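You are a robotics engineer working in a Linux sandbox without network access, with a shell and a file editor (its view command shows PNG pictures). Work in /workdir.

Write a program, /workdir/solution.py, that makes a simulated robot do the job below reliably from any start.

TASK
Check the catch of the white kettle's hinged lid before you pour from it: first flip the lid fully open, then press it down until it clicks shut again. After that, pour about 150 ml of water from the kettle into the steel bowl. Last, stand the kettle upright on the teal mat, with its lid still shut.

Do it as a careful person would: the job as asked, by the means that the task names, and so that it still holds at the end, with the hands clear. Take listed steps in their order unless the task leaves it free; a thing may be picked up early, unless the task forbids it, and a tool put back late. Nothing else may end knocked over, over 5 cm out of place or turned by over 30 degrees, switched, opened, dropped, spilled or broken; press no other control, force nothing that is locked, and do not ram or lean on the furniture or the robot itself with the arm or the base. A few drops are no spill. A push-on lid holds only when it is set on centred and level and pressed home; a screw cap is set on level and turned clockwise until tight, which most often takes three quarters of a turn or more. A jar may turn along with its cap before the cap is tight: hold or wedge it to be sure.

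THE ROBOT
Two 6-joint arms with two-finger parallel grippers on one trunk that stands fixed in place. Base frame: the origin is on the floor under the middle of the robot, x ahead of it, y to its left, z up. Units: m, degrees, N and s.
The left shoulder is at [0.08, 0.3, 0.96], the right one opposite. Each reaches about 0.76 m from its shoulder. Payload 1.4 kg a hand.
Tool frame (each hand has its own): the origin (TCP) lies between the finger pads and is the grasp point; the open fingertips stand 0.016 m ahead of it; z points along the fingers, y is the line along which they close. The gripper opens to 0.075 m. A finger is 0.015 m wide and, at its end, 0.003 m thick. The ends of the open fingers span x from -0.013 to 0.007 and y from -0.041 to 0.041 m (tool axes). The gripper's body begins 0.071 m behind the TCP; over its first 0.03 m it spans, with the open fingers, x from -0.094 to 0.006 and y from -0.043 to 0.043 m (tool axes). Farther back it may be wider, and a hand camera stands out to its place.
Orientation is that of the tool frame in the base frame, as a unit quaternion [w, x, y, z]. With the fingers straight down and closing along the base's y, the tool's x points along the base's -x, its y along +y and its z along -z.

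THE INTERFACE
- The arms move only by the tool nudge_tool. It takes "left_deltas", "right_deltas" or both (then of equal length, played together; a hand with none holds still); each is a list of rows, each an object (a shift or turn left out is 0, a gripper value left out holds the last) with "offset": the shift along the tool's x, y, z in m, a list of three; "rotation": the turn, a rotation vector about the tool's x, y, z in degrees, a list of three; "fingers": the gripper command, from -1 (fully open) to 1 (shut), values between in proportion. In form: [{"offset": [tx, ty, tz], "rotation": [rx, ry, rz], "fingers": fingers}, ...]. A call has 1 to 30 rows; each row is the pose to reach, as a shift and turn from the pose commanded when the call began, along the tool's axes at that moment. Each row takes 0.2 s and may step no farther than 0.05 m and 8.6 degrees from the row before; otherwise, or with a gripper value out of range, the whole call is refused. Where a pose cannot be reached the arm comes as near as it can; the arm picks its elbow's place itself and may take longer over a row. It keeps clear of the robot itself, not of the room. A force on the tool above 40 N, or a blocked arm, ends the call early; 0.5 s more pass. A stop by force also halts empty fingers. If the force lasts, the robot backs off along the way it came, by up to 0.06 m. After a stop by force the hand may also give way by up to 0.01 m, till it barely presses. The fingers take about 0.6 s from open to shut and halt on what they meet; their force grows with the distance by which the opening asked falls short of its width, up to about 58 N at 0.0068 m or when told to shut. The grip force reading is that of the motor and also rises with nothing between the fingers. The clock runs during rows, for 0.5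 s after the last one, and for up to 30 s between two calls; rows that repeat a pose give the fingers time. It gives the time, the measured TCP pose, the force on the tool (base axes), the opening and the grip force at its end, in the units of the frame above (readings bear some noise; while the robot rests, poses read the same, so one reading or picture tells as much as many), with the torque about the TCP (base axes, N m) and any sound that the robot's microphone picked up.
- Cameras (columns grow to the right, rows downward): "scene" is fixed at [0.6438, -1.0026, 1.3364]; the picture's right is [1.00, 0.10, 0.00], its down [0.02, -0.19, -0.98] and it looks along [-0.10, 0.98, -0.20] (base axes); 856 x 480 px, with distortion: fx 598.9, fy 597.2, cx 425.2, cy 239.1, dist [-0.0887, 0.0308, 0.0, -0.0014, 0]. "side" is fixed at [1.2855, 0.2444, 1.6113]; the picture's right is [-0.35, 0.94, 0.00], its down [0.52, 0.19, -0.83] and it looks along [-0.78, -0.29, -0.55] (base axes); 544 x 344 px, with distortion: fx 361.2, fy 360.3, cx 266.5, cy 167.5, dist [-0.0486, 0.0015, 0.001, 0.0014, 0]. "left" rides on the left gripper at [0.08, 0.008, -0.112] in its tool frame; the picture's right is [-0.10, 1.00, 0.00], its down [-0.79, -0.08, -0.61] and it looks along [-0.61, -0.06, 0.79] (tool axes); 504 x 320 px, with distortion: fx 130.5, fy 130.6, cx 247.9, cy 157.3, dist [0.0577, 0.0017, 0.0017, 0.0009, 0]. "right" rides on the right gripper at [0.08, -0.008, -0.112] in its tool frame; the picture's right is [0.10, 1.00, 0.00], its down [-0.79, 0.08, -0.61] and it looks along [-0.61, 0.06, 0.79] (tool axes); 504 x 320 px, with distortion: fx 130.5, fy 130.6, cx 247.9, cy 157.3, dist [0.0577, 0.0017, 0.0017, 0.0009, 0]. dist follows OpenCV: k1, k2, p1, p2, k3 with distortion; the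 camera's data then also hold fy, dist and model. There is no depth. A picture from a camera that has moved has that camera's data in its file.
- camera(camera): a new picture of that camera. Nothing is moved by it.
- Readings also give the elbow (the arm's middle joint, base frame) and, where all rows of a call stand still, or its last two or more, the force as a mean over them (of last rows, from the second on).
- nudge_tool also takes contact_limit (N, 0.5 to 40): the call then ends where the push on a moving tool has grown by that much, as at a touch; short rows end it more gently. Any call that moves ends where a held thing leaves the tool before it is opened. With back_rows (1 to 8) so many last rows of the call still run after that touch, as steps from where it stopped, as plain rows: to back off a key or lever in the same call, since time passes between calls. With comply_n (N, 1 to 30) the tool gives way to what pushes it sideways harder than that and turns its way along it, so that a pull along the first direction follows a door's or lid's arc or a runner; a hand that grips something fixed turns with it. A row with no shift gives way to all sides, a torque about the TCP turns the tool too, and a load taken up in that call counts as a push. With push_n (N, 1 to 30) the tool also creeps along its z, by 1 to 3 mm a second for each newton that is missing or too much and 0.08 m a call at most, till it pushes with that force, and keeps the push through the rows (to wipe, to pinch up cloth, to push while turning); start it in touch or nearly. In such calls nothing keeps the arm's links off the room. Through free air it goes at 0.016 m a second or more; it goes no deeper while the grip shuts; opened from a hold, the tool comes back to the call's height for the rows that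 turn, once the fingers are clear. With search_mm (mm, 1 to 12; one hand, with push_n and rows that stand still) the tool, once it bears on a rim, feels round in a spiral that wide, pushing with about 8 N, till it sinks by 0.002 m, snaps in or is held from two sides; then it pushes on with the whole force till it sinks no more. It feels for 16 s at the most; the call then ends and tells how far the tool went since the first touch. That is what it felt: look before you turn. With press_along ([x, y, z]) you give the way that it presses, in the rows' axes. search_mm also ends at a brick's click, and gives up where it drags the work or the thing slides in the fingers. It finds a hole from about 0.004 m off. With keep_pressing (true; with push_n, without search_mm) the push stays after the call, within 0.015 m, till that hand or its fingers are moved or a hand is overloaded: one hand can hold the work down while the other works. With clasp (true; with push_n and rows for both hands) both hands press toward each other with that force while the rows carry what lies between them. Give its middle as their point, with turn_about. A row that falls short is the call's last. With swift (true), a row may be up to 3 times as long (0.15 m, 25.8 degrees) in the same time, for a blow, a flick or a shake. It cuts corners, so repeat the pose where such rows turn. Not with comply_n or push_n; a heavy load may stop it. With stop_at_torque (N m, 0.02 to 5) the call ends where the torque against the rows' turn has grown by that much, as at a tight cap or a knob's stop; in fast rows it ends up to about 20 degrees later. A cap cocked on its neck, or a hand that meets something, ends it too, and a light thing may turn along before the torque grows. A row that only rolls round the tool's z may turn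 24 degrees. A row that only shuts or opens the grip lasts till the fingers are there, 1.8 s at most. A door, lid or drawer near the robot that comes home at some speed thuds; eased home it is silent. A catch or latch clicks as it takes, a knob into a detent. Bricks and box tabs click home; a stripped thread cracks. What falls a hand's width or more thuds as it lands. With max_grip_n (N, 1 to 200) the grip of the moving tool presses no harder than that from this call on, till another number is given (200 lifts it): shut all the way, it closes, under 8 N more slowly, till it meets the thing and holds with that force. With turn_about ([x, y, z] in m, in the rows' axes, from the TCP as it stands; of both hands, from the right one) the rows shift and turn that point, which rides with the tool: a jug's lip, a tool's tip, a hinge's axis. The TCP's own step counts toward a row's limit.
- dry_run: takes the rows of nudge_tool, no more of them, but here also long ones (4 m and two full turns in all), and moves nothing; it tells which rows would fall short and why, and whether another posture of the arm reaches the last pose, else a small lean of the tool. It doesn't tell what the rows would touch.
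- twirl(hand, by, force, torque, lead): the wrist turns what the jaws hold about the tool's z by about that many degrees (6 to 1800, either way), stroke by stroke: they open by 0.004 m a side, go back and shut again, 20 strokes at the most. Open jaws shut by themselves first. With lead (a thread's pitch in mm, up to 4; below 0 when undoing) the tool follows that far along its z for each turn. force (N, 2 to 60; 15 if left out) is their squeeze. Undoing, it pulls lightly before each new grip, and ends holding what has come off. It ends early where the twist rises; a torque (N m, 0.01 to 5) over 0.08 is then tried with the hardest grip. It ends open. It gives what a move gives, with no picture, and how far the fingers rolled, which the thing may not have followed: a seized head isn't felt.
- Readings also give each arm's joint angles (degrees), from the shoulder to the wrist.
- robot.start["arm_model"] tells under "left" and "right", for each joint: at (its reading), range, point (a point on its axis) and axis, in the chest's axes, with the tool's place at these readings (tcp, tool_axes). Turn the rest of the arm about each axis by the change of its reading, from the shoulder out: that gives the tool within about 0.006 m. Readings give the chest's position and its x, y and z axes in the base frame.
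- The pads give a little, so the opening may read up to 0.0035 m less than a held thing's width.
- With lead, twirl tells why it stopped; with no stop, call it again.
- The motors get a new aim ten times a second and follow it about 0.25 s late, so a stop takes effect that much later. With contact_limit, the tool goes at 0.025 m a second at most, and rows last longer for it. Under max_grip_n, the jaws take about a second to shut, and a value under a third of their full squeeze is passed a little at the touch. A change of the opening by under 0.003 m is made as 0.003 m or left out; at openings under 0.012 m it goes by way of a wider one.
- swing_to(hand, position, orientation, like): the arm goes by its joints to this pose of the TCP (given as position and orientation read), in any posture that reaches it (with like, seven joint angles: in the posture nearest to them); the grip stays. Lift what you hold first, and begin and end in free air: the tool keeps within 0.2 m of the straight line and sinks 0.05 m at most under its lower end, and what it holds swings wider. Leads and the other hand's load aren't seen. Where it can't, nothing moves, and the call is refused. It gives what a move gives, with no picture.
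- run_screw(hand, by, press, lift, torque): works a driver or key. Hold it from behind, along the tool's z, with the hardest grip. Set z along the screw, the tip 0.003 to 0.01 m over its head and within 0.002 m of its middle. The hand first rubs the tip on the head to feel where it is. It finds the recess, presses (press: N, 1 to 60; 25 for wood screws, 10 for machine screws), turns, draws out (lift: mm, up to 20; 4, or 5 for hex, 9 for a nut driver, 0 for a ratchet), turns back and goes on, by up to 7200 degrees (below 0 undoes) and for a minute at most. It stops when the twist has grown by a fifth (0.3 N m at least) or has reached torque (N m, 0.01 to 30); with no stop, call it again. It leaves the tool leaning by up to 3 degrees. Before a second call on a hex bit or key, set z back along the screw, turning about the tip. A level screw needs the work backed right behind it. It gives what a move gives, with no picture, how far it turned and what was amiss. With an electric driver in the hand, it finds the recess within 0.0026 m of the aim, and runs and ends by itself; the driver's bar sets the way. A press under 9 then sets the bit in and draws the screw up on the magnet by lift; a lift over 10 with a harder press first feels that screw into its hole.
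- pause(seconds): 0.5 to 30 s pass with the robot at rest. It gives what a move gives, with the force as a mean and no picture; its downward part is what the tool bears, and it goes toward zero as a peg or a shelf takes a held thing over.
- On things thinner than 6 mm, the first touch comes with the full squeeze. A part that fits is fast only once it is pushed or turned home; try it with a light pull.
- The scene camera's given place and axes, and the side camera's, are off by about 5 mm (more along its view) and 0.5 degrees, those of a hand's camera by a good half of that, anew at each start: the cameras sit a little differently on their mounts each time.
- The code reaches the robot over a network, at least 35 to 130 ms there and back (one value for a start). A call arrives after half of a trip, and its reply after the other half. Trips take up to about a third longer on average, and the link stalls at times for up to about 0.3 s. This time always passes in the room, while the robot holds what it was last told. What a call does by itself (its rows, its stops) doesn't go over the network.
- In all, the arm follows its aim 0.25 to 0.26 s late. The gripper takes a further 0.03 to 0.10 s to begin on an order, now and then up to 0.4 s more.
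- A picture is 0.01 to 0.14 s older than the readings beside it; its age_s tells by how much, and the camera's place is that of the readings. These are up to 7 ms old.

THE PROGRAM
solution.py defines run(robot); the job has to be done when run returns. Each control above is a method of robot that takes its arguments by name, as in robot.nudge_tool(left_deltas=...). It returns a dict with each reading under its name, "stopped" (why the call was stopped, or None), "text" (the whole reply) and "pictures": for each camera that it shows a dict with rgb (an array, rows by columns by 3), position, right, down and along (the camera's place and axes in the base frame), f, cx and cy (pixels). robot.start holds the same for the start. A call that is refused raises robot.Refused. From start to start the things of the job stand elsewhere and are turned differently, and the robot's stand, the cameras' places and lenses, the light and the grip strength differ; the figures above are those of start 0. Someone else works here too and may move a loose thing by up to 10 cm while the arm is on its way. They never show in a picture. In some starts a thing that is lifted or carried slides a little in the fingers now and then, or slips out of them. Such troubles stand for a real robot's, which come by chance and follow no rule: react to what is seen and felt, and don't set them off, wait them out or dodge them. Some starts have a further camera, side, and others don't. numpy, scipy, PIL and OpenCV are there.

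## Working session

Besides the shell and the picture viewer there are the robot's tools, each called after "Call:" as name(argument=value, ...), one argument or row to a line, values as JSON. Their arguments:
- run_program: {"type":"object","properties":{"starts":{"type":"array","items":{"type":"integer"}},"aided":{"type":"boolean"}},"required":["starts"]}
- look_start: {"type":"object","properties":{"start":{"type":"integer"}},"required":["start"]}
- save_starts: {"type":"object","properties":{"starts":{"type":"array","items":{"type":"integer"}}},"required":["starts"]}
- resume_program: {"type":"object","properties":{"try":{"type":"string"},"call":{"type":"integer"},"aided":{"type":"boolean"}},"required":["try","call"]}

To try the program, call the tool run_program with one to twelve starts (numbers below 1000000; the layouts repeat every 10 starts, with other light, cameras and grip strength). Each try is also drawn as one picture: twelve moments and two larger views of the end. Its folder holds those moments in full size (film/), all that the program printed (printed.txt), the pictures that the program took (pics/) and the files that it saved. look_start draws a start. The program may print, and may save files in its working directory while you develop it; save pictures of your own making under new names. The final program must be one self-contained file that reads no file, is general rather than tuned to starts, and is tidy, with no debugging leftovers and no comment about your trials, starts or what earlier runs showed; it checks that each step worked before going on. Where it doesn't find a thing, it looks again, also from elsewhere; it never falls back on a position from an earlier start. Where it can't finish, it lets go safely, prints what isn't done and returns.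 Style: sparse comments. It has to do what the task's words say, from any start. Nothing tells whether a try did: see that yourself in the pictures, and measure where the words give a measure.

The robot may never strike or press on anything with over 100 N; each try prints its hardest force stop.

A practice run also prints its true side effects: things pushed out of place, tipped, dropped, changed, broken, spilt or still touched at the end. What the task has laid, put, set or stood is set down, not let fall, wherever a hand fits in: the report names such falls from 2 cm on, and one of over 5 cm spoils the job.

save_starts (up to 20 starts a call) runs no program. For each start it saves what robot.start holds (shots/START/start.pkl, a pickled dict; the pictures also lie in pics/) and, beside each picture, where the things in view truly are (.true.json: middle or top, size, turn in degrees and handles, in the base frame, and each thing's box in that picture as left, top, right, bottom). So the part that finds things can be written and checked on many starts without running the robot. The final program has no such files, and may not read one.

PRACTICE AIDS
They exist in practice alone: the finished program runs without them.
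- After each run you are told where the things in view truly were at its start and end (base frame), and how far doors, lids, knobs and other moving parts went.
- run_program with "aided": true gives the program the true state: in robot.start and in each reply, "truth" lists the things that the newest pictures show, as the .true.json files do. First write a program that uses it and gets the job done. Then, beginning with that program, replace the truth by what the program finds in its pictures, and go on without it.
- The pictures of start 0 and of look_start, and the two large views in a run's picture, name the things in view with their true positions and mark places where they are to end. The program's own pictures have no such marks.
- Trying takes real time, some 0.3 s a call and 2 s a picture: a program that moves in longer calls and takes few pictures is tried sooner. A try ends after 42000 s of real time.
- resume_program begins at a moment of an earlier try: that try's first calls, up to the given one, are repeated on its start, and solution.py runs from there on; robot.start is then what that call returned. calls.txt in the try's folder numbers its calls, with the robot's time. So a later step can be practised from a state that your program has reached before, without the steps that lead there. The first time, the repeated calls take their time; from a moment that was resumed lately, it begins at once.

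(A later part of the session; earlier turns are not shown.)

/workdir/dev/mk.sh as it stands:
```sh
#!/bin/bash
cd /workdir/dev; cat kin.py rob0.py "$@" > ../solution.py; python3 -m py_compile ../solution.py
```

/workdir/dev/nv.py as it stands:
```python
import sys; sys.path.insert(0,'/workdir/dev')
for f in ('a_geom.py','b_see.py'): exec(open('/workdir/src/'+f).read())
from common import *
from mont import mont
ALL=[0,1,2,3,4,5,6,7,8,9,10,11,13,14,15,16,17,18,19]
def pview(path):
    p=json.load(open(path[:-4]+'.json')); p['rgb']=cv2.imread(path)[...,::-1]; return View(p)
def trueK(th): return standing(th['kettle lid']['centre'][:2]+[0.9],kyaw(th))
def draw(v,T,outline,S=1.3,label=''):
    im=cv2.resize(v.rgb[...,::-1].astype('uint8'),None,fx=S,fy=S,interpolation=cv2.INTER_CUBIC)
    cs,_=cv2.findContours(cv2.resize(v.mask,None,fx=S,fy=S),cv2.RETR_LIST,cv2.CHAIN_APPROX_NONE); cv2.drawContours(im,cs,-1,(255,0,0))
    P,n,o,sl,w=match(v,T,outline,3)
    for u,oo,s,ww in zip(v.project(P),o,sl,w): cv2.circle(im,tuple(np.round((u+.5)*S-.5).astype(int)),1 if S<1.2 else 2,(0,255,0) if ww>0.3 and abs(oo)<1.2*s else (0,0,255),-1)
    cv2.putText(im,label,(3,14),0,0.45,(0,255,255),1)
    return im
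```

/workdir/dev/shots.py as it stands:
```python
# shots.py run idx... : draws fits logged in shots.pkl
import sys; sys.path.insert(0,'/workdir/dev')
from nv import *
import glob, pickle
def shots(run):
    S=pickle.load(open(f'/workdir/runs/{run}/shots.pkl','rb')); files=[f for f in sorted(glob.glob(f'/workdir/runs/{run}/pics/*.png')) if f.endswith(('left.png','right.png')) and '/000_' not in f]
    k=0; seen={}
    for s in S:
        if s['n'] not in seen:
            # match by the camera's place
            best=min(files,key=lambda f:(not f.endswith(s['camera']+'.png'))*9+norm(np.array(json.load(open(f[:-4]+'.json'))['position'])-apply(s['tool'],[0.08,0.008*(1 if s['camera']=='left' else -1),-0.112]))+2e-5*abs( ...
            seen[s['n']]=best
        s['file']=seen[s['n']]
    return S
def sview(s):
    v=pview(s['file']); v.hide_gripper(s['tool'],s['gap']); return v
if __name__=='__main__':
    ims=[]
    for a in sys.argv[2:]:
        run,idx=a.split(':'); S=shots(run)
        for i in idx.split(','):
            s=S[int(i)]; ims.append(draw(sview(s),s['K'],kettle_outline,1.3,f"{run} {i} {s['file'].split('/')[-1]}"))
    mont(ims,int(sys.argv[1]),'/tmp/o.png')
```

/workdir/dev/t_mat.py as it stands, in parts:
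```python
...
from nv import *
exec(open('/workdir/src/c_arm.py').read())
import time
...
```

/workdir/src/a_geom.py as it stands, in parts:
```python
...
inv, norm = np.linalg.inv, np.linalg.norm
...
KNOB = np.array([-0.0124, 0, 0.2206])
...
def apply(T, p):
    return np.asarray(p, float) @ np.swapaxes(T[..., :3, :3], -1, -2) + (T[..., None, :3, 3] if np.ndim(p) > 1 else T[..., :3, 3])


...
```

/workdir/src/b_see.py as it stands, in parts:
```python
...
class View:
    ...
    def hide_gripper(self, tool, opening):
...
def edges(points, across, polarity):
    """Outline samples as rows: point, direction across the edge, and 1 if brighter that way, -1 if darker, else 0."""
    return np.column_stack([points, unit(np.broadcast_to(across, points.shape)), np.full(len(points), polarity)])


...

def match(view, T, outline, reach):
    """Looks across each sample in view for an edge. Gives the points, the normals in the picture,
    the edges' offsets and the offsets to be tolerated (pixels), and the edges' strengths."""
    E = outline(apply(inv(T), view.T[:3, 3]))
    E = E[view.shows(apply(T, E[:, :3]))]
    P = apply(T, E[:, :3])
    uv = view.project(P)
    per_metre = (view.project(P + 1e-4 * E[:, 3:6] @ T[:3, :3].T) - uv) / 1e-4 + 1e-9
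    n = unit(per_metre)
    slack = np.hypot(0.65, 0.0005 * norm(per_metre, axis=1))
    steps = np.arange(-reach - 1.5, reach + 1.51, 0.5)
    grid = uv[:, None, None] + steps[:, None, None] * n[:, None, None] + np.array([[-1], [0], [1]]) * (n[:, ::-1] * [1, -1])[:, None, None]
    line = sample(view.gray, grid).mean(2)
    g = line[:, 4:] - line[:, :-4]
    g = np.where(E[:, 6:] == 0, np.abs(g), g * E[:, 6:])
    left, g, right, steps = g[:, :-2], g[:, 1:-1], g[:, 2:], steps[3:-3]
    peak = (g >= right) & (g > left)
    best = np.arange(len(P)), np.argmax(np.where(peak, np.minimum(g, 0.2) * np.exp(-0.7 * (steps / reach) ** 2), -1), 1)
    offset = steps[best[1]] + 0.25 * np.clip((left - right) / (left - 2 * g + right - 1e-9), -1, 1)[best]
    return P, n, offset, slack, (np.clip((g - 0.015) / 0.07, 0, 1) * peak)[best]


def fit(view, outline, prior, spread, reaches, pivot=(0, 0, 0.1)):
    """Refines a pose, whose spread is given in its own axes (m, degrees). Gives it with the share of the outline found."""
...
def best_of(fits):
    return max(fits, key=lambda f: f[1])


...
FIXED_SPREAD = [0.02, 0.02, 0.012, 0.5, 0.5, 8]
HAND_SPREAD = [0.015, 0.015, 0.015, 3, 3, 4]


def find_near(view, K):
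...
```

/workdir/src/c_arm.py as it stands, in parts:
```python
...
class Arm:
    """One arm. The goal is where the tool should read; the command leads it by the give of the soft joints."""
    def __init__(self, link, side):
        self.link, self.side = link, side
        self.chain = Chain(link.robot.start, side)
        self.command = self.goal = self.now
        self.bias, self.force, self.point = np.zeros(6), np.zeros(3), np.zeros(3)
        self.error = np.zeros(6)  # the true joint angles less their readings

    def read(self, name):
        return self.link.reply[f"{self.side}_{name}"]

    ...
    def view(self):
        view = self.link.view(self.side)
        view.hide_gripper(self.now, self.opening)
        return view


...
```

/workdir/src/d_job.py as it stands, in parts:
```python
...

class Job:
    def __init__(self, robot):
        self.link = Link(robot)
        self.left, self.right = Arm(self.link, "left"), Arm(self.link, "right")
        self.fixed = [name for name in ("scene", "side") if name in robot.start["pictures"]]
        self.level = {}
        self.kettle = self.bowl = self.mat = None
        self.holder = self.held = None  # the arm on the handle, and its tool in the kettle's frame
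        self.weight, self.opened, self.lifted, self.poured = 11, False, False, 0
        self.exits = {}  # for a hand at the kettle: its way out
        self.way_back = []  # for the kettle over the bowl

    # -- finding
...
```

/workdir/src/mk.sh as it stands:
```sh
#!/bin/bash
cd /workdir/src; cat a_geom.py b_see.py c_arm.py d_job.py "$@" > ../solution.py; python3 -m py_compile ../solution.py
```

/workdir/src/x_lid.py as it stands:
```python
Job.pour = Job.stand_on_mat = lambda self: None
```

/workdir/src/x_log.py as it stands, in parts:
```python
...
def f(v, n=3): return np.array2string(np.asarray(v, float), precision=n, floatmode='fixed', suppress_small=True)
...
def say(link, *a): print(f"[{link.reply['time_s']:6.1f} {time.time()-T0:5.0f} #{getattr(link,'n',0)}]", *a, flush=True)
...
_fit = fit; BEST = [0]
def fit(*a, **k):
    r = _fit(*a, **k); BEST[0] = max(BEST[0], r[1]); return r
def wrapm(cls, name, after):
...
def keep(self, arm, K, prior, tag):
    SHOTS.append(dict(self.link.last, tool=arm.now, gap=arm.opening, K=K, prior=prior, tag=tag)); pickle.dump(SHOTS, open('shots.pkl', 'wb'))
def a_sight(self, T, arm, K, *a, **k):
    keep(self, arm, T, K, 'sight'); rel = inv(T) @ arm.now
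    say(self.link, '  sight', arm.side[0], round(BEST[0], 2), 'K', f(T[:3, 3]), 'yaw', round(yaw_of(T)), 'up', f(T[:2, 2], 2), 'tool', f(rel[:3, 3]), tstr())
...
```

```bash
cd /workdir
python3 - <<'EOF'
s=open('/workdir/src/b_see.py').read()
s=s.replace('''def match(view, T, outline, reach):''','''def finger_outline(eye, opening):
    back = np.linspace(0.003, 0.06, 22)
    outer = np.column_stack([0.002 + 0.1 * back, np.interp(back, [0, 0.0205, 0.066], [0.0052, 0.0074, 0.0209]), 0.016 - back])
    inner = np.column_stack([-0.0085 - 0.75 * back, 0.0003 + 0.03 * back, 0.016 - back])[1:-3]
    lines = [((line + opening / 2 * Y) * [1, s, 1], s * out) for s in (1, -1) for line, out in ((outer, 1), (inner, -1))]
    return np.concatenate([edges(P, sign * np.cross(eye - P, np.gradient(P, axis=0)), 1) for P, sign in lines])


def match(view, T, outline, reach):''')
s=s.replace('''HAND_SPREAD = [0.015, 0.015, 0.015, 3, 3, 4]
''','''HAND_SPREAD = [0.015, 0.015, 0.015, 3, 3, 4]
MOUNT_SPREAD = [0.005, 0.004, 0.005, 0.3, 0.3, 0.3]
''')
open('/workdir/src/b_see.py','w').write(s)
s=open('/workdir/src/c_arm.py').read()
s=s.replace('''        self.error = np.zeros(6)  # the true joint angles less their readings
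''','''        self.error = np.zeros(6)  # the true joint angles less their readings
        self.mount = np.eye(4), 0.5  # where the fingers appear in the tool's frame, and how well they were seen
''')
s=s.replace('''        view = self.link.view(self.side)
        view.hide_gripper(self.now, self.opening)
''','''        """A picture, its camera's place put right by how the open fingers appear."""
        view, tool = self.link.view(self.side), self.now
        if self.opening > 0.04:
            T, score = fit(view, lambda eye: finger_outline(eye, self.opening), tool, MOUNT_SPREAD, (10, 8, 6, 4, 3, 2, 2), (0.08, 0, -0.112))
            self.mount = best_of([self.mount, (inv(tool) @ T, score)])
        view.T = tool @ inv(tool @ self.mount[0]) @ view.T
        view.hide_gripper(tool, self.opening)
''')
open('/workdir/src/c_arm.py','w').write(s)
EOF
cd dev; cat > t_knob2.py <<'EOF'
import sys; sys.path.insert(0,'/workdir/dev')
from shots import *
import os
offs=[]
for run in sorted(os.listdir('/workdir/runs')):
    if run[:3] not in sys.argv[1:] or not os.path.exists(f'/workdir/runs/{run}/shots.pkl'): continue
    S=shots(run); M={'left':(np.eye(4),0.5),'right':(np.eye(4),0.5)}; out=''; hd=''
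    for i,s in enumerate(S):
        tool=s['tool']; c=s['camera']
        if s['gap']>0.04 and i<12:
            v=pview(s['file']); ol=lambda eye: finger_outline(eye,s['gap'])
            T,sc=fit(v,ol,tool,MOUNT_SPREAD,(10,8,6,4,3,2,2),(0.08,0,-0.112)); M[c]=best_of([M[c],(inv(tool)@T,sc)])
            P,n,o,sl,w=match(v,T,ol,3)
            if len(P)==80 and sc>0.7: offs.append(np.where(w>0.5,o,np.nan))
        K=inv(M[c][0])@inv(tool)@s['K']
        k=apply(K,KNOB)
        if c=='left' and s['tag']=='sight' and norm(k)<0.022 and k[2]<0.02: out+=f" {'pre' if s['gap']>0.04 else s['gap']} {np.round(k[[0,2]]*1000,1)}"+(' |' if s['gap']<0.04 else '')
        if s['tag']=='grip' and not hd: hd=f"held {np.round(inv(K)[:3,3]*1000,1)} was {np.round((inv(s['K'])@tool)[:3,3]*1000,1)}"
    print(run,round(M['left'][1],2),round(M['right'][1],2),hd,out[:150])
print(np.round(np.nanmean(offs,0),2).reshape(2,40))
EOF
python3 t_knob2.py 033 034
```

```text
033_start100 0.95 0.5 held [123.2 -11.2  90. ] was [123.2 -11.2  90. ]  pre [ 5.8 16.7] pre [-7.4  9.3] 0.0227 [-3.4 15.3] | pre [ 7.  15.9] pre [-6.1 10.9] 0.0225 [-5.  10.6] | pre [-5.6 11.5] 0.0227 [-5.1 11.3] |
033_start119 0.94 0.91 held [124.4 -17.   92.6] was [125.3 -12.7  89.5]  pre [ 3.9 19.9] pre [-2.6 12.1] 0.0226 [-3.  11.6] | pre [-1.4 13.1] 0.0226 [-1.5 13.2] | pre [-3.7 12.8] 0.0226 [-3.2 12.8] | pre [-2.3 11.5] 0.0223
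033_start120 0.95 0.5 held [126.2 -11.7  88.9] was [126.2 -11.7  88.9]  pre [11.1 16.9] pre [0.5 8.4] 0.0227 [2.6 5.7] | pre [12.3 15.8] pre [-2.5 11.3] 0.0227 [-1.1 12.1] | pre [ 6. 19.] pre [-1.7 10.6] 0.0227 [-1.6 10.5
033_start121 0.94 0.5 held [122.3 -12.5  91.6] was [122.3 -12.5  91.6]  pre [ 5.  13.5] pre [-3.9  5.8] 0.0227 [-2.6  5. ] | pre [ 2.9 15.7] pre [-4.   8.4] 0.0227 [-4.2  7.5] | pre [ 5.4 17. ] pre [-3.8  7.8] 0.0227 [-3.
033_start123 0.93 0.89 held [124.5 -12.4  94.7] was [126.4 -13.   93. ]  pre [-5.2 14.1] 0.0225 [-6.1 13.3] | pre [-5.  15.9] 0.0209 [-4.7 16. ] | pre [-4.8 15.3] 0.0216 [-4.8 15.5] | pre [-6.7 14.5] 0.0215 [-7.2 14.9] |
033_start124 0.94 0.93 held [126.7 -14.3  90.2] was [124.  -11.6  90.5]  pre [ 6.8 17.9] pre [-6.9 10.5] 0.0226 [-5.8  8.3] | pre [-6.2 11.6] 0.0226 [-7.5 14.1] |
033_start125 0.95 0.9 held [126.5 -11.1  91.7] was [129.1 -11.5  92.5]  pre [ 9.5 13.9] pre [0.  7.6] 0.0224 [0.2 7.2] | pre [ 6.4 14.3] pre [-2.1  5. ] 0.0224 [-1.9  5. ] |
033_start126 0.94 0.91 held [123.6 -20.2  95.2] was [122.8 -14.8  94.4]  pre [ 9.1 12.7] pre [-5.9  9.3] 0.023 [-4.5  5.8] | pre [ 2.8 16.8] pre [-3.9  6.6] 0.023 [-4.   6.7] |
033_start127 0.94 0.9 held [126.6  -9.7  91.8] was [127.7 -11.2  91.4]  pre [ 8.8 11.2] pre [-2.5  9.7] 0.0224 [-2.3 10.6] | pre [ 5.8 16.9] pre [-1.7  9.3] 0.0228 [-1.6  9.6] |
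033_start128 0.94 0.92 held [126.3  -7.1  89.1] was [122.3 -10.   89. ]  pre [ 7.  17.8] pre [-2.8 12.3] 0.0226 [-0.8 15.7] | pre [-2.3  9.9] 0.0226 [-2.2  9.7] |
033_start129 0.92 0.92 held [125.8  -9.1  87.5] was [128.4 -10.7  88.1]  pre [-0.  14.2] pre [-6.3  8.3] 0.0228 [-6.1  9.9] | pre [ 1.4 14. ] pre [-6.4  6.7] 0.0228 [-5.1  7.4] |
033_start142 0.94 0.9 held [125.9  -8.4  86.4] was [124.3 -11.8  89.4]  pre [ 8.7 19.4] pre [-1.  10.1] 0.0227 [-0.8 10.9] |
034_start119 0.94 0.9 held [123.8 -17.7  97.3] was [124.8 -13.4  93.9]  pre [-2.7 14.2] 0.0228 [-6.8 10.3] | pre [-3.5 15.2] 0.0228 [-6.6  8.4] |
034_start123 0.93 0.91 held [124.4 -14.5  93.3] was [126.2 -14.8  91.6]  pre [-6.  16.9] pre [-6.1 16.3] 0.0217 [-10.6  12.8] | pre [-7.7 15.2] pre [-7.4 16. ]
034_start130 0.94 0.5 held [126.6 -12.7  88.2] was [126.6 -12.7  88.2]  pre [ 9.3 10.5] pre [-5.   8.7] 0.0228 [-3.5  4.9] | pre [ 8.4 13.2] pre [-3.5 11.1] 0.0228 [-5.7  6.4] | pre [ 5.4 17.8] pre [-2.6  8.1] 0.0228 [-3.
034_start131 0.95 0.5 held [128.  -13.2  87.8] was [128.  -13.2  87.8]  pre [-1.  14.7] 0.0228 [-3.3 10.3] | pre [ 5.1 19. ] pre [ 0. 11.] 0.0228 [-3.7  6.1] | pre [-0.1 11.2] 0.0224 [-1.6  3. ] |
034_start133 0.95 0.9 held [125.  -13.2  95.4] was [125.8 -11.9  93.4]  pre [ 4.8 18.3] pre [-4.5  8.3] 0.0227 [-3.4  5.1] |
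034_start134 0.94 0.89 held [124.3 -17.2  94.9] was [125.5 -14.   91.1]  pre [10.8 18.4] pre [-4.5  3.8] 0.0226 [-4.5  2.5] | pre [ 3.1 14.7] pre [-2.3  6.7] 0.0229 [-2.8  4.3] |
034_start135 0.93 0.88 held [126.8 -14.3  89.3] was [126.6 -12.1  89.7]  pre [ 4. 14.] pre [-4.7  7.8] 0.0228 [-2.4  4.9] | pre [ 4.9 15.7] pre [-3.4  5.5] 0.0228 [-2.7  4.6] |
034_start136 0.93 0.91 held [124.2 -16.3  91.1] was [126.8 -13.5  90.8]  pre [ 7.9 16.9] pre [-1.8  7. ] 0.0224 [-2.   1.4] | pre [ 4.4 15.1] pre [-4.4  8.6] 0.0227 [-2.9  4.1] |
034_start137 0.93 0.81 held [126.3 -19.7  93.3] was [127.  -12.9  91.3]  pre [ 8.8 13.5] pre [-3.8  7.9] 0.0228 [-4.  6.] | pre [ 5.9 16.3] pre [-2.3  6.8] 0.0226 [-0.2 -0.4] |
034_start138 0.94 0.91 held [124.6 -11.5  93.2] was [123.5 -12.7  91.9]  pre [ 4.3 15.4] pre [-5.2 10.7] 0.0229 [-3.6  6.8] | pre [ 2.5 16.8] pre [-4.4 10.7] 0.0229 [-5.5  7.8] |
034_start139 0.95 0.9 held [127.  -11.6  95.7] was [125.9 -12.3  91.6]  pre [ 9.3 13.7] pre [-1.7  8.7] 0.0227 [-2.8  6.1] | pre [ 7.  17.4] pre [-2.   8.7] 0.0226 [-2.7  5.6] |
[[ 0.14  0.15  0.16  0.19  0.22  0.24  0.27  0.07 -0.23 -0.33 -0.31 -0.26 -0.21 -0.15 -0.08 -0.03  0.03  0.11  0.17  0.25  0.32  0.41 -0.18 -0.06  0.03  0.15  0.14
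   0.13  0.14  0.08  0.09  0.04  0.04  0.02  0.02 -0.02  0.   -0.01  0.02  0.05]
 [ 0.39  0.39  0.4   0.39  0.36  0.37  0.39  0.18 -0.14 -0.24 -0.25 -0.22 -0.2  -0.16 -0.14 -0.1  -0.1  -0.07 -0.04 -0.01  0.02  0.06 -0.29 -0.18 -0.08  0.01  0.03
   0.01  0.02  0.02  0.03  0.06  0.07  0.05  0.07  0.08  0.09  0.09  0.06  0.  ]]
```

```bash
cd /workdir/src; python3 - <<'EOF'
s=open('d_job.py').read()
s=s.replace("WATER\n\n\n\nclass Job","WATER\n\n\nclass Job")
open('d_job.py','w').write(s)
s=open('x_log.py').read()
s=s.replace("""    keep(self, arm, T, K, 'sight');""","""    keep(self, arm, T, K, 'sight'); say(self.link, '   mount', f(arm.mount[0][:3, 3] * 1000, 1), round(arm.mount[1], 2), 'knob', f(apply(inv(arm.now) @ T, KNOB) * 1000, 1), arm.opening);""")
s=s.replace("""    r = _fit(*a, **k); BEST[0] = max(BEST[0], r[1]); return r""","""    r = _fit(*a, **k); BEST[0] = max(BEST[0], r[1] * (a[3] is not MOUNT_SPREAD)); return r""")
open('x_log.py','w').write(s)
EOF
./mk.sh x_log.py x_lid.py
```

```text
(no output)
```

Call:
run_program(
  starts=[123,119,129,137,126,100,140,141,143,144,145,148],
  aided=true,
)

```text
start 123: the program ran to its end; ended at 74 s after 81 calls; force stops 0; side effects: kettle is still touched; picture: runs/035_start123/film.png
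truly, at the start (base frame, m): kettle lid middle [0.448, 0.152, 1.099], turned to -0.0 degrees (shut 0.0, open 82.0); kettle middle [0.42, 0.159, 0.998], turned 167.0 degrees; steel mixing bowl middle [0.582, -0.218, 0.962], turned 85.0 degrees; silicone mat middle [0.743, 0.044, 0.903], turned -3.0 degrees; kettle switch middle [0.419, 0.259, 0.922], turned to -0.0 degrees (shut 0.0, open 14.0); silicone spatula middle [0.468, -0.531, 0.906], turned -90.0 degrees; medium glass beaker middle [0.701, 0.248, 0.947], turned -102.0 degrees; rinsing beaker middle [0.724, 0.375, 0.963], turned -82.0 degrees; cream jar lid middle [0.665, -0.55, 0.949], turned -80.0 degrees
truly, at the end (base frame, m): kettle lid middle [0.456, 0.151, 1.099], turned to -0.0 degrees (shut 0.0, open 82.0); kettle middle [0.429, 0.16, 0.998], turned 163.0 degrees; steel mixing bowl middle [0.582, -0.218, 0.962], turned 85.0 degrees; silicone mat middle [0.743, 0.044, 0.903], turned -3.0 degrees; kettle switch middle [0.434, 0.259, 0.922], turned to 0.0 degrees (shut 0.0, open 14.0); medium glass beaker middle [0.701, 0.248, 0.947], turned -102.0 degrees; rinsing beaker middle [0.724, 0.375, 0.963], turned -82.0 degrees
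truly, parts that move: kettle lid turns from 0 (shut) to 82 (open) degrees: -0 at the start, -0 to 82 on the way, -0 at the end; kettle switch turns from 0 (shut) to 14 (open) degrees: -0 at the start, -0 to -0 on the way, 0 at the end

start 119: the program ran to its end; ended at 87 s after 95 calls; force stops 0; side effects: kettle is still touched; picture: runs/035_start119/film.png
truly, at the start (base frame, m): kettle lid middle [0.5, 0.165, 1.099], turned to -0.0 degrees (shut 0.0, open 82.0); kettle middle [0.476, 0.151, 0.998], turned -150.0 degrees; steel mixing bowl middle [0.647, -0.166, 0.962], turned 154.0 degrees; silicone mat middle [0.7, 0.171, 0.903], turned -90.0 degrees; kettle switch middle [0.406, 0.222, 0.922], turned to -0.0 degrees (shut 0.0, open 14.0); silicone spatula middle [0.468, -0.581, 0.906], turned -90.0 degrees; medium glass beaker middle [0.701, 0.35, 0.947], turned -102.0 degrees
truly, at the end (base frame, m): kettle lid middle [0.485, 0.16, 1.099], turned to -0.0 degrees (shut 0.0, open 82.0); kettle middle [0.458, 0.168, 0.998], turned 164.0 degrees; steel mixing bowl middle [0.647, -0.166, 0.962], turned 154.0 degrees; silicone mat middle [0.7, 0.171, 0.903], turned -90.0 degrees; kettle switch middle [0.461, 0.268, 0.922], turned to 0.0 degrees (shut 0.0, open 14.0); medium glass beaker middle [0.701, 0.35, 0.947], turned -102.0 degrees; rinsing beaker middle [0.724, 0.477, 0.963], turned -82.0 degrees
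truly, parts that move: kettle lid turns from 0 (shut) to 82 (open) degrees: -0 at the start, -0 to 82 on the way, -0 at the end; kettle switch turns from 0 (shut) to 14 (open) degrees: -0 at the start, -0 to -0 on the way, 0 at the end

start 129: the program ran to its end; ended at 83 s after 92 calls; force stops 0; side effects: kettle is still touched; picture: runs/035_start129/film.png
truly, at the start (base frame, m): kettle lid middle [0.5, 0.165, 1.099], turned to -0.0 degrees (shut 0.0, open 82.0); kettle middle [0.476, 0.151, 0.998], turned -150.0 degrees; steel mixing bowl middle [0.647, -0.166, 0.962], turned 154.0 degrees; silicone mat middle [0.7, 0.171, 0.903], turned -90.0 degrees; kettle switch middle [0.406, 0.222, 0.922], turned to -0.0 degrees (shut 0.0, open 14.0); silicone spatula middle [0.468, -0.581, 0.906], turned -90.0 degrees; medium glass beaker middle [0.701, 0.35, 0.947], turned -102.0 degrees
truly, at the end (base frame, m): kettle lid middle [0.478, 0.178, 1.099], turned to -0.0 degrees (shut 0.0, open 82.0); kettle middle [0.451, 0.186, 0.998], turned 166.0 degrees; steel mixing bowl middle [0.647, -0.166, 0.962], turned 154.0 degrees; silicone mat middle [0.7, 0.171, 0.903], turned -90.0 degrees; kettle switch middle [0.452, 0.285, 0.922], turned to 0.0 degrees (shut 0.0, open 14.0); medium glass beaker middle [0.701, 0.35, 0.947], turned -102.0 degrees; rinsing beaker middle [0.724, 0.477, 0.963], turned -82.0 degrees
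truly, parts that move: kettle lid turns from 0 (shut) to 82 (open) degrees: -0 at the start, -0 to 82 on the way, -0 at the end; kettle switch turns from 0 (shut) to 14 (open) degrees: -0 at the start, -0 to -0 on the way, 0 at the end

start 137: the program ran to its end; ended at 93 s after 95 calls; force stops 0; side effects: kettle is still touched; picture: runs/035_start137/film.png
truly, at the start (base frame, m): kettle lid middle [0.424, 0.178, 1.099], turned to -0.0 degrees (shut 0.0, open 82.0); kettle middle [0.417, 0.15, 0.998], turned -102.0 degrees; steel mixing bowl middle [0.461, -0.22, 0.962], turned -34.0 degrees; silicone mat middle [0.709, 0.119, 0.903], turned -155.0 degrees; kettle switch middle [0.318, 0.148, 0.922], turned to -0.0 degrees (shut 0.0, open 14.0); silicone spatula middle [0.468, -0.581, 0.906], turned -90.0 degrees; medium glass beaker middle [0.701, 0.312, 0.947], turned -102.0 degrees; rinsing beaker middle [0.724, 0.439, 0.963], turned -82.0 degrees
truly, at the end (base frame, m): kettle lid middle [0.426, 0.179, 1.099], turned to -0.0 degrees (shut 0.0, open 82.0); kettle middle [0.402, 0.192, 0.998], turned 153.0 degrees; steel mixing bowl middle [0.461, -0.22, 0.962], turned -34.0 degrees; silicone mat middle [0.709, 0.119, 0.903], turned -155.0 degrees; kettle switch middle [0.424, 0.289, 0.922], turned to 0.0 degrees (shut 0.0, open 14.0); medium glass beaker middle [0.701, 0.312, 0.947], turned -102.0 degrees; rinsing beaker middle [0.724, 0.439, 0.963], turned -82.0 degrees
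truly, parts that move: kettle lid turns from 0 (shut) to 82 (open) degrees: -0 at the start, -0 to 82 on the way, -0 at the end; kettle switch turns from 0 (shut) to 14 (open) degrees: -0 at the start, -0 to -0 on the way, 0 at the end

start 126: the program ran to its end; ended at 107 s after 104 calls; force stops 0; side effects: kettle is still touched; picture: runs/035_start126/film.png
truly, at the start (base frame, m): kettle lid middle [0.543, 0.227, 1.099], turned to -0.0 degrees (shut 0.0, open 82.0); kettle middle [0.542, 0.199, 0.998], turned -90.0 degrees; steel mixing bowl middle [0.478, -0.252, 0.962], turned -101.0 degrees; silicone mat middle [0.754, 0.14, 0.903], turned -175.0 degrees; kettle switch middle [0.446, 0.174, 0.922], turned to -0.0 degrees (shut 0.0, open 14.0); silicone spatula middle [0.468, -0.581, 0.906], turned -90.0 degrees; medium glass beaker middle [0.701, 0.315, 0.947], turned -102.0 degrees; rinsing beaker middle [0.724, 0.442, 0.963], turned -82.0 degrees
truly, at the end (base frame, m): kettle lid middle [0.486, 0.216, 1.099], turned to -0.0 degrees (shut 0.0, open 82.0); kettle middle [0.458, 0.219, 0.998], turned 176.0 degrees; steel mixing bowl middle [0.478, -0.252, 0.962], turned -101.0 degrees; silicone mat middle [0.754, 0.14, 0.903], turned -175.0 degrees; kettle switch middle [0.441, 0.317, 0.922], turned to 0.0 degrees (shut 0.0, open 14.0); medium glass beaker middle [0.701, 0.315, 0.947], turned -102.0 degrees; rinsing beaker middle [0.724, 0.442, 0.963], turned -82.0 degrees
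truly, parts that move: kettle lid turns from 0 (shut) to 82 (open) degrees: -0 at the start, -0 to 82 on the way, -0 at the end; kettle switch turns from 0 (shut) to 14 (open) degrees: -0 at the start, -0 to -0 on the way, 0 at the end

start 100: the program ran to its end; ended at 390 s after 399 calls; force stops 0; side effects: none; picture: runs/035_start100/film.png
truly, at the start (base frame, m): kettle lid middle [0.467, 0.134, 1.099], turned to -0.0 degrees (shut 0.0, open 82.0); kettle middle [0.495, 0.133, 0.998], turned -3.0 degrees; steel mixing bowl middle [0.498, -0.248, 0.962], turned 97.0 degrees; silicone mat middle [0.749, 0.045, 0.903], turned 90.0 degrees; silicone spatula middle [0.468, -0.531, 0.906], turned -90.0 degrees; kettle switch middle [0.515, 0.035, 0.922], turned to -0.0 degrees (shut 0.0, open 14.0); medium glass beaker middle [0.701, 0.24, 0.947], turned -102.0 degrees; rinsing beaker middle [0.724, 0.367, 0.963], turned -82.0 degrees
truly, at the end (base frame, m): kettle lid middle [0.45, 0.104, 1.099], turned to -0.0 degrees (shut 0.0, open 82.0); kettle middle [0.431, 0.125, 0.998], turned 134.0 degrees; steel mixing bowl middle [0.498, -0.248, 0.962], turned 97.0 degrees; silicone mat middle [0.749, 0.045, 0.903], turned 90.0 degrees; silicone spatula middle [0.468, -0.531, 0.906], turned -90.0 degrees
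truly, parts that move: kettle lid turns from 0 (shut) to 82 (open) degrees: -0 at the start, -0 to 82 on the way, -0 at the end; kettle switch turns from 0 (shut) to 14 (open) degrees: -0 at the start, -0 to -0 on the way, 0 at the end
Trying again: the left arm was stopped (stopped (left hand): the arm was blocked; the commanded pose is now th
Trying again: the left arm was stopped (stopped (left hand): the arm was blocked; the commanded pose is now th
Trying again: the left arm was stopped (stopped (left hand): the arm was blocked; the commanded pose is now th
Not done: check the lid's catch, pour the water, stand the kettle on the mat. Reason: the left arm was stopped

start 140: the program ran to its end; ended at 131 s after 138 calls; force stops 0; side effects: kettle is still touched; picture: runs/035_start140/film.png
truly, at the start (base frame, m): kettle lid middle [0.467, 0.134, 1.099], turned to -0.0 degrees (shut 0.0, open 82.0); kettle middle [0.495, 0.133, 0.998], turned -3.0 degrees; steel mixing bowl middle [0.498, -0.248, 0.962], turned 97.0 degrees; silicone mat middle [0.749, 0.045, 0.903], turned 90.0 degrees; silicone spatula middle [0.468, -0.531, 0.906], turned -90.0 degrees; kettle switch middle [0.515, 0.035, 0.922], turned to -0.0 degrees (shut 0.0, open 14.0); medium glass beaker middle [0.701, 0.24, 0.947], turned -102.0 degrees; rinsing beaker middle [0.724, 0.367, 0.963], turned -82.0 degrees
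truly, at the end (base frame, m): kettle lid middle [0.454, 0.11, 1.099], turned to -0.0 degrees (shut 0.0, open 82.0); kettle middle [0.427, 0.12, 0.998], turned 161.0 degrees; steel mixing bowl middle [0.498, -0.248, 0.962], turned 97.0 degrees; silicone mat middle [0.749, 0.045, 0.903], turned 90.0 degrees; medium glass beaker middle [0.701, 0.24, 0.947], turned -102.0 degrees; rinsing beaker middle [0.724, 0.367, 0.963], turned -82.0 degrees
truly, parts that move: kettle lid turns from 0 (shut) to 82 (open) degrees: -0 at the start, -0 to 82 on the way, -0 at the end; kettle switch turns from 0 (shut) to 14 (open) degrees: -0 at the start, -0 to -0 on the way, 0 at the end

start 141: the program ran to its end; ended at 137 s after 141 calls; force stops 0; side effects: none; picture: runs/035_start141/film.png
truly, at the start (base frame, m): kettle lid middle [0.472, 0.164, 1.099], turned to -0.0 degrees (shut 0.0, open 82.0); kettle middle [0.491, 0.144, 0.998], turned -45.0 degrees; steel mixing bowl middle [0.498, -0.234, 0.962], turned -78.0 degrees; silicone mat middle [0.7, 0.044, 0.903], turned -90.0 degrees; silicone spatula middle [0.468, -0.531, 0.906], turned -90.0 degrees; kettle switch middle [0.44, 0.058, 0.922], turned to -0.0 degrees (shut 0.0, open 14.0); medium glass beaker middle [0.701, 0.223, 0.947], turned -102.0 degrees; rinsing beaker middle [0.724, 0.35, 0.963], turned -82.0 degrees; cream jar lid middle [0.665, -0.55, 0.949], turned -80.0 degrees
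truly, at the end (base frame, m): kettle lid middle [0.447, 0.159, 1.099], turned to -0.0 degrees (shut 0.0, open 82.0); kettle middle [0.421, 0.17, 0.998], turned 159.0 degrees; steel mixing bowl middle [0.498, -0.234, 0.962], turned -78.0 degrees; silicone mat middle [0.7, 0.044, 0.903], turned -90.0 degrees; kettle switch middle [0.433, 0.269, 0.922], turned to 0.0 degrees (shut 0.0, open 14.0); silicone spatula middle [0.468, -0.531, 0.906], turned -90.0 degrees
truly, parts that move: kettle lid turns from 0 (shut) to 82 (open) degrees: -0 at the start, -0 to 82 on the way, -0 at the end; kettle switch turns from 0 (shut) to 14 (open) degrees: -0 at the start, -0 to -0 on the way, 0 at the end

start 143: the program ran to its end; ended at 64 s after 71 calls; force stops 0; side effects: kettle is still touched; picture: runs/035_start143/film.png
truly, at the start (base frame, m): kettle lid middle [0.448, 0.152, 1.099], turned to -0.0 degrees (shut 0.0, open 82.0); kettle middle [0.42, 0.159, 0.998], turned 167.0 degrees; steel mixing bowl middle [0.582, -0.218, 0.962], turned 85.0 degrees; silicone mat middle [0.743, 0.044, 0.903], turned -3.0 degrees; kettle switch middle [0.419, 0.259, 0.922], turned to -0.0 degrees (shut 0.0, open 14.0); silicone spatula middle [0.468, -0.531, 0.906], turned -90.0 degrees; medium glass beaker middle [0.701, 0.248, 0.947], turned -102.0 degrees; rinsing beaker middle [0.724, 0.375, 0.963], turned -82.0 degrees
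truly, at the end (base frame, m): kettle lid middle [0.453, 0.153, 1.099], turned to -0.0 degrees (shut 0.0, open 82.0); kettle middle [0.426, 0.162, 0.998], turned 162.0 degrees; steel mixing bowl middle [0.582, -0.218, 0.962], turned 85.0 degrees; silicone mat middle [0.743, 0.044, 0.903], turned -3.0 degrees; medium glass beaker middle [0.701, 0.248, 0.947], turned -102.0 degrees; rinsing beaker middle [0.724, 0.375, 0.963], turned -82.0 degrees
truly, parts that move: kettle lid turns from 0 (shut) to 82 (open) degrees: -0 at the start, -0 to 82 on the way, -0 at the end; kettle switch turns from 0 (shut) to 14 (open) degrees: -0 at the start, -0 to -0 on the way, -0 at the end

start 144: the program ran to its end; ended at 137 s after 142 calls; force stops 0; side effects: none; picture: runs/035_start144/film.png
truly, at the start (base frame, m): kettle lid middle [0.493, 0.021, 1.099], turned to -0.0 degrees (shut 0.0, open 82.0); kettle middle [0.484, -0.006, 0.998], turned -109.0 degrees; steel mixing bowl middle [0.51, -0.353, 0.962], turned 2.0 degrees; silicone mat middle [0.7, -0.058, 0.903], turned -90.0 degrees; silicone spatula middle [0.468, -0.631, 0.906], turned -90.0 degrees; kettle switch middle [0.384, 0.004, 0.922], turned to -0.0 degrees (shut 0.0, open 14.0); rinsing beaker middle [0.724, 0.248, 0.963], turned -82.0 degrees; medium glass beaker middle [0.701, 0.121, 0.947], turned -102.0 degrees
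truly, at the end (base frame, m): kettle lid middle [0.43, 0.075, 1.099], turned to -0.0 degrees (shut 0.0, open 82.0); kettle middle [0.411, 0.096, 0.998], turned 134.0 degrees; steel mixing bowl middle [0.51, -0.353, 0.962], turned 2.0 degrees; silicone mat middle [0.7, -0.058, 0.903], turned -90.0 degrees; kettle switch middle [0.463, 0.18, 0.922], turned to 0.0 degrees (shut 0.0, open 14.0); silicone spatula middle [0.468, -0.631, 0.906], turned -90.0 degrees
truly, parts that move: kettle lid turns from 0 (shut) to 82 (open) degrees: -0 at the start, -0 to 82 on the way, -0 at the end; kettle switch turns from 0 (shut) to 14 (open) degrees: -0 at the start, -0 to -0 on the way, 0 at the end

start 145: the program ran to its end; ended at 87 s after 95 calls; force stops 0; side effects: kettle is still touched; picture: runs/035_start145/film.png
truly, at the start (base frame, m): kettle lid middle [0.439, 0.095, 1.099], turned to -0.0 degrees (shut 0.0, open 82.0); kettle middle [0.433, 0.123, 0.998], turned 103.0 degrees; steel mixing bowl middle [0.455, -0.21, 0.962], turned -177.0 degrees; silicone mat middle [0.716, -0.019, 0.903], turned 9.0 degrees; kettle switch middle [0.522, 0.168, 0.922], turned to -0.0 degrees (shut 0.0, open 14.0); silicone spatula middle [0.468, -0.581, 0.906], turned -90.0 degrees; medium glass beaker middle [0.701, 0.188, 0.947], turned -102.0 degrees; rinsing beaker middle [0.724, 0.315, 0.963], turned -82.0 degrees
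truly, at the end (base frame, m): kettle lid middle [0.44, 0.1, 1.099], turned to -0.0 degrees (shut 0.0, open 82.0); kettle middle [0.423, 0.122, 0.998], turned 130.0 degrees; steel mixing bowl middle [0.455, -0.21, 0.962], turned -177.0 degrees; silicone mat middle [0.716, -0.019, 0.903], turned 9.0 degrees; kettle switch middle [0.481, 0.203, 0.922], turned to 0.0 degrees (shut 0.0, open 14.0); medium glass beaker middle [0.701, 0.188, 0.947], turned -102.0 degrees; rinsing beaker middle [0.724, 0.315, 0.963], turned -82.0 degrees
truly, parts that move: kettle lid turns from 0 (shut) to 82 (open) degrees: -0 at the start, -0 to 82 on the way, -0 at the end; kettle switch turns from 0 (shut) to 14 (open) degrees: -0 at the start, -0 to -0 on the way, 0 at the end

start 148: the program ran to its end; ended at 106 s after 106 calls; force stops 0; side effects: kettle is still touched; picture: runs/035_start148/film.png
truly, at the start (base frame, m): kettle lid middle [0.459, 0.247, 1.099], turned to -0.0 degrees (shut 0.0, open 82.0); kettle middle [0.455, 0.219, 0.998], turned -97.0 degrees; steel mixing bowl middle [0.561, -0.165, 0.962], turned 1.0 degrees; silicone mat middle [0.734, 0.19, 0.903], turned -23.0 degrees; kettle switch middle [0.357, 0.206, 0.922], turned to -0.0 degrees (shut 0.0, open 14.0); silicone spatula middle [0.468, -0.481, 0.906], turned -90.0 degrees; medium glass beaker middle [0.654, 0.379, 0.947], turned -102.0 degrees; cream jar lid middle [0.665, -0.5, 0.949], turned -80.0 degrees; cream jar middle [0.665, -0.5, 0.926], turned -80.0 degrees; cream jar lid middle [0.645, -0.625, 0.949], turned -60.0 degrees
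truly, at the end (base frame, m): kettle lid middle [0.456, 0.25, 1.099], turned to -0.0 degrees (shut 0.0, open 82.0); kettle middle [0.428, 0.254, 0.998], turned 173.0 degrees; steel mixing bowl middle [0.561, -0.165, 0.962], turned 1.0 degrees; silicone mat middle [0.734, 0.19, 0.903], turned -23.0 degrees; kettle switch middle [0.416, 0.353, 0.922], turned to 0.0 degrees (shut 0.0, open 14.0); medium glass beaker middle [0.654, 0.379, 0.947], turned -102.0 degrees; rinsing beaker middle [0.677, 0.506, 0.963], turned -82.0 degrees
truly, parts that move: kettle lid turns from 0 (shut) to 82 (open) degrees: -0 at the start, -0 to 82 on the way, -0 at the end; kettle switch turns from 0 (shut) to 14 (open) degrees: -0 at the start, -0 to -0 on the way, 0 at the end
```

```bash
cd /workdir; grep -v "sight\|mount\|find\|yaw [0-9-]*$" runs/035_start100/log.txt | sed -n '1,200p' | cut -c1-220 | awk '/take_handle/{c++} c>=1' | head -70
```

```text
[  86.3   146 #75] == take_handle gaps 0.0489 0.0209
[  95.3   163 #88]      go l F 0.0 at [0.4608 0.0972 1.1220] err [ 0. -0.  0.] lag [ 0.1 -0.1  0.1 -0.1  0.1  0.0] 0.0228
[  95.3   163 #89] == take_knob gaps 0.0228 0.0209
[  96.4   165 #90]      go r F 0.0 at [0.3639 0.1575 0.9803] err [ 1. -0.  0.] lag [0.3 0.7 0.1 0.8 0.3 0.2] 0.0209
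[  97.2   166 #91]      go l F -4.0 at [0.4605 0.0958 1.1229] err [-0. -2.  1.] lag [0.2 1.3 0.9 3.2 0.2 0.1] 0.0228
[  98.0   167 #92]      go r F 2.0 at [0.3644 0.1568 0.9796] err [ 2. -1. -1.] lag [ 0.1 -0.1 -0.5 -2.0  0.4 -1.1] 0.0209
[  98.9   169 #93]      go l F -6.0 at [0.4615 0.0967 1.1234] err [ 1. -1.  2.] lag [0.0 1.9 1.3 4.8 0.1 0.0] 0.0228
[  99.7   170 #94]      go r F 4.0 at [0.3643 0.1562 0.9786] err [ 1. -1. -2.] lag [ 0.1 -0.9 -1.1 -4.6  0.8 -2.5] 0.0209
[ 100.5   171 #95]      go l F -8.0 at [0.4611 0.0963 1.1242] err [ 0. -1.  2.] lag [0.1 2.3 2.1 6.1 0.3 0.0] 0.0228
[ 101.3   173 #96]      go r F 6.0 at [0.3636 0.1564 0.9782] err [ 1. -1. -2.] lag [ 0.2 -1.7 -1.8 -7.2  1.0 -3.9] 0.0209
[ 102.2   174 #97]      go l F -10.0 at [0.4617 0.0966 1.1249] err [ 1. -1.  3.] lag [-0.0  3.0  2.3  7.9  0.2  0.0] 0.0228
[ 103.0   175 #98]      go r F 8.0 at [0.3630 0.1560 0.9772] err [ 0. -2. -3.] lag [ 0.2 -2.5 -2.4 -9.9  1.3 -5.0] 0.0209
[ 103.8   177 #99]      go l F -12.0 at [0.4613 0.0956 1.1255] err [ 1. -2.  4.] lag [0.2 3.6 2.8 9.5 0.4 0.1] 0.0228
[ 104.7   178 #100]      go r F 10.0 at [0.3629 0.1549 0.9753] err [ 0. -3. -5.] lag [  0.1  -3.2  -3.1 -12.0   1.6  -6.2] 0.021
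[ 105.5   180 #101]      go l F -14.0 at [0.4611 0.0954 1.1260] err [ 0. -2.  4.] lag [ 0.2  4.2  3.2 11.2  0.4  0.1] 0.0228
[ 106.3   181 #102]      go r F 12.0 at [0.3629 0.1543 0.9748] err [ 0. -3. -5.] lag [  0.1  -4.1  -3.7 -14.6   1.9  -7.4] 0.021
[ 107.1   182 #103]      go l F -16.0 at [0.4619 0.0959 1.1265] err [ 1. -2.  5.] lag [ 0.0  4.9  3.7 12.7  0.3  0.1] 0.0228
[ 108.0   184 #104]      go r F 14.0 at [0.3627 0.1540 0.9739] err [-0. -4. -6.] lag [  0.0  -4.8  -4.4 -17.1   2.1  -8.7] 0.021
[ 108.8   185 #105]      go l F -18.0 at [0.4490 0.0978 1.1622] err [-12.   0.  40.] lag [ 0.2  1.7  2.9 14.9 -0.6 -0.0] 0.0227
[ 110.0   187 #106]      go l F 0.0 at [0.4468 0.0990 1.1586] err [-2.  1. -4.] lag [ 0.0  0.0  0.2  0.7 -0.0 -0.3] 0.0227
[ 113.4   194 #111] popped gaps 0.0227 0.021 errL [-2.  1. -3.] errR [ 7. -4. -0.] F [0. 0. 0.] [0. 0. 0.]  lid 32.1 [0.45, 0.098, 1.13] yaw 157.0 tilt 0 foot 0.9
[ 116.8   201 #114] swung 95 est 83.8 gaps 0.0232 0.021 errL [ 6. -7.  7.] errR [ 5. -3. -1.] F [0. 0. 0.] [0. 0. 0.]  lid 82.0 [0.408, 0.117, 1.157] yaw 157.0 tilt 1 foot 0.898
[ 119.5   206 #116] swung -2 est 3.7 gaps 0.0232 0.0209 errL [ 3. -2.  7.] errR [ 7. -4. -0.] F [0. 0. 0.] [0. 0. 0.]  lid 3.7 [0.458, 0.094, 1.102] yaw 157.0 tilt 0 foot 0.9
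[ 121.5   209 #118]      go l F 4.0 at [0.4671 0.0917 1.1241] err [ 3. -2.  4.] lag [ 0.2 -1.4 -1.2 -4.3  0.4  0.3] 0.0227
[ 122.3   210 #119]      go l F 8.0 at [0.4670 0.0921 1.1227] err [ 3. -1.  3.] lag [ 0.2 -2.5 -2.2 -7.3  0.3  0.4] 0.0227
[ 123.1   211 #120]      go l F 12.0 at [0.4660 0.0925 1.1201] err [ 2. -1.  0.] lag [  0.3  -3.7  -3.0 -10.2   0.3   0.3] 0.0227
[ 124.0   213 #121]      go r F 0.0 at [0.3703 0.1533 0.9800] err [ 1. -0. -0.] lag [-0.1  0.0 -0.1  0.1  0.1  0.0] 0.0209
[ 127.2   218 #123] == withdraw gaps 0.0227 0.0489
[ 133.1   227 #126]      go l F 20.0 at [0.4661 0.0937 1.1142] err [ 2.  0. -5.] lag [  0.1  -5.8  -4.7 -16.3   0.1   0.5] 0.0227
[ 134.0   228 #127]      go l F 24.0 at [0.4668 0.0936 1.1095] err [  3.   0. -10.] lag [  0.2  -6.5  -5.8 -19.2   0.1   0.4] 0.0227
[ 134.8   230 #128]      go l F 28.0 at [0.4671 0.0943 1.1076] err [  3.   1. -12.] lag [  0.1  -7.6  -6.7 -22.3   0.1   0.5] 0.0227
[ 135.7   231 #129]      go l F 32.0 at [0.4669 0.0942 1.1061] err [  3.   1. -14.] lag [  0.2  -8.8  -7.5 -25.6   0.1   0.7] 0.0227
[ 136.5   232 #130]      go l F 36.0 at [0.4666 0.0948 1.1052] err [  3.   1. -14.] lag [  0.2 -10.0  -8.6 -28.5  -0.0   0.6] 0.0227
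[ 137.6   234 #131] >> swing_to ['stopped (left hand): the arm was blocked; the commanded pose is now the measured one']
[ 137.6   234 #131] TROUBLE in press_lid the left arm was stopped (stopped (left hand): the arm was blocked; the commanded pose is now the measured one) best 0  lid 3.7 [0.458, 0.094, 1.102] yaw 157.0 tilt 0 foot 0.9
[ 137.6   234 #131] TROUBLE in check_lid the left arm was stopped (stopped (left hand): the arm was blocked; the commanded pose is now the measured one) best 0  lid 3.7 [0.458, 0.094, 1.102] yaw 157.0 tilt 0 foot 0.9
Trying again: the left arm was stopped (stopped (left hand): the arm was blocked; the commanded pose is now the measured one).
[ 138.4   236 #132]      go l F 0.0 at [0.4763 0.0876 1.1211] err [-1.  0.  0.] lag [ 0.0  0.1 -0.3  0.4  0.1 -0.1] 0.0227
[ 140.7   238 #134] == withdraw gaps 0.0487 0.0489
[ 143.7   241 #135] == withdraw gaps 0.0487 0.0489
[ 144.5   244 #138] == start_over gaps 0.0487 0.0489
[ 167.8   275 #161]   grip r 0.63 0.0211 held [ 0.124 -0.014  0.093] [ 0.01 -0.97 -0.25] com [ 0.0075 -0.1172 -0.0117] K [0.473 0.097 0.901] up [0.01 0.02 1.00] W 11  lid -0.0 [0.465, 0.091, 1.099] yaw 156.0 tilt 0 foot 
[ 167.8   275 #161] calibrated [ 0.8 -1.5  1.2 -2.2 -1.4  6.6]
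[ 167.8   275 #161] == take_handle gaps 0.0487 0.0211
[ 185.7   303 #185]      go l F 0.0 at [0.4756 0.0887 1.1210] err [ 1.  2. -0.] lag [-0.2 -0.1  0.2 -0.0  0.1 -0.2] 0.0227
[ 185.7   304 #186] == take_knob gaps 0.0227 0.0211
[ 187.8   307 #188]      go l F 4.0 at [0.4754 0.0890 1.1199] err [ 0.  2. -2.] lag [-0.1 -1.5 -0.4 -3.6  0.1 -0.0] 0.0227
[ 188.6   308 #189]      go l F 8.0 at [0.4748 0.0875 1.1197] err [-0.  0. -2.] lag [ 0.0 -2.2 -2.6 -5.9 -0.1 -0.1] 0.0227
[ 189.5   309 #190]      go l F 12.0 at [0.4736 0.0885 1.1177] err [-1.  1. -4.] lag [ 0.0 -3.6 -3.2 -9.0 -0.1 -0.0] 0.0227
[ 190.4   311 #191]      go r F 0.0 at [0.3795 0.1500 0.9806] err [ 0. -0. -0.] lag [-0.0  0.1 -0.1  0.2 -0.0  0.0] 0.0211
[ 193.6   316 #193] == withdraw gaps 0.0227 0.0491
[ 199.5   325 #196]      go l F 20.0 at [0.4728 0.0898 1.1134] err [-2.  3. -8.] lag [  0.1  -6.1  -4.8 -15.4  -0.1   0.1] 0.0227
[ 200.3   327 #197]      go l F 24.0 at [0.4738 0.0893 1.1085] err [ -1.   2. -13.] lag [  0.1  -6.9  -5.7 -18.7  -0.2   0.2] 0.0227
[ 201.2   328 #198]      go l F 28.0 at [0.4742 0.0902 1.1068] err [ -1.   3. -15.] lag [ -0.0  -8.0  -6.6 -21.9  -0.3   0.3] 0.0227
[ 202.0   329 #199]      go l F 32.0 at [0.4741 0.0909 1.1060] err [ -1.   4. -15.] lag [  0.0  -9.2  -7.7 -24.9  -0.1   0.3] 0.0227
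[ 203.2   331 #200] >> swing_to ['stopped (left hand): the arm was blocked; the commanded pose is now the measured one']
[ 203.2   331 #200] TROUBLE in press_lid the left arm was stopped (stopped (left hand): the arm was blocked; the commanded pose is now the measured one) best 0  lid -0.0 [0.465, 0.091, 1.099] yaw 156.0 tilt 0 foot 0.9
[ 203.2   331 #200] TROUBLE in check_lid the left arm was stopped (stopped (left hand): the arm was blocked; the commanded pose is now the measured one) best 0  lid -0.0 [0.465, 0.091, 1.099] yaw 156.0 tilt 0 foot 0.9
Trying again: the left arm was stopped (stopped (left hand): the arm was blocked; the commanded pose is now the measured one).
[ 204.1   333 #201]      go l F 0.0 at [0.4810 0.0847 1.1210] err [-0.  0.  0.] lag [ 0.0 -0.2  0.2 -0.1  0.2 -0.0] 0.0227
[ 206.3   336 #203] == withdraw gaps 0.0487 0.0491
[ 209.3   339 #204] == withdraw gaps 0.0487 0.0491
[ 210.1   342 #207] == start_over gaps 0.0487 0.0491
[ 213.9   348 #211] stroke 35 33 -60 [-0.020  0.020  0.000] margin 3
[ 226.6   363 #225]      go l F 0.0 at [0.4754 0.0810 1.1175] err [ 0.  1. -0.] lag [-0.0 -0.5  0.9 -0.8  0.2 -0.2] 0.0227
[ 226.6   364 #226] == take_knob gaps 0.0227 0.0491
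[ 231.7   373 #228]      go l F 0.0 at [0.4393 0.0986 1.1230] err [-1. -2.  0.] lag [ 0.3  0.1 -0.4  0.5  0.2 -0.1] 0.0225
[ 233.9   376 #230] == withdraw gaps 0.0486 0.0491
[ 236.5   381 #234] stroke 45 36 40 [0.000 0.000 0.000] margin -33
[ 253.6   401 #254]      go l F 0.0 at [0.4444 0.0909 1.1228] err [ 1.  1. -1.] lag [-0.2  0.1 -0.1  0.1  0.0 -0.1] 0.0228
```

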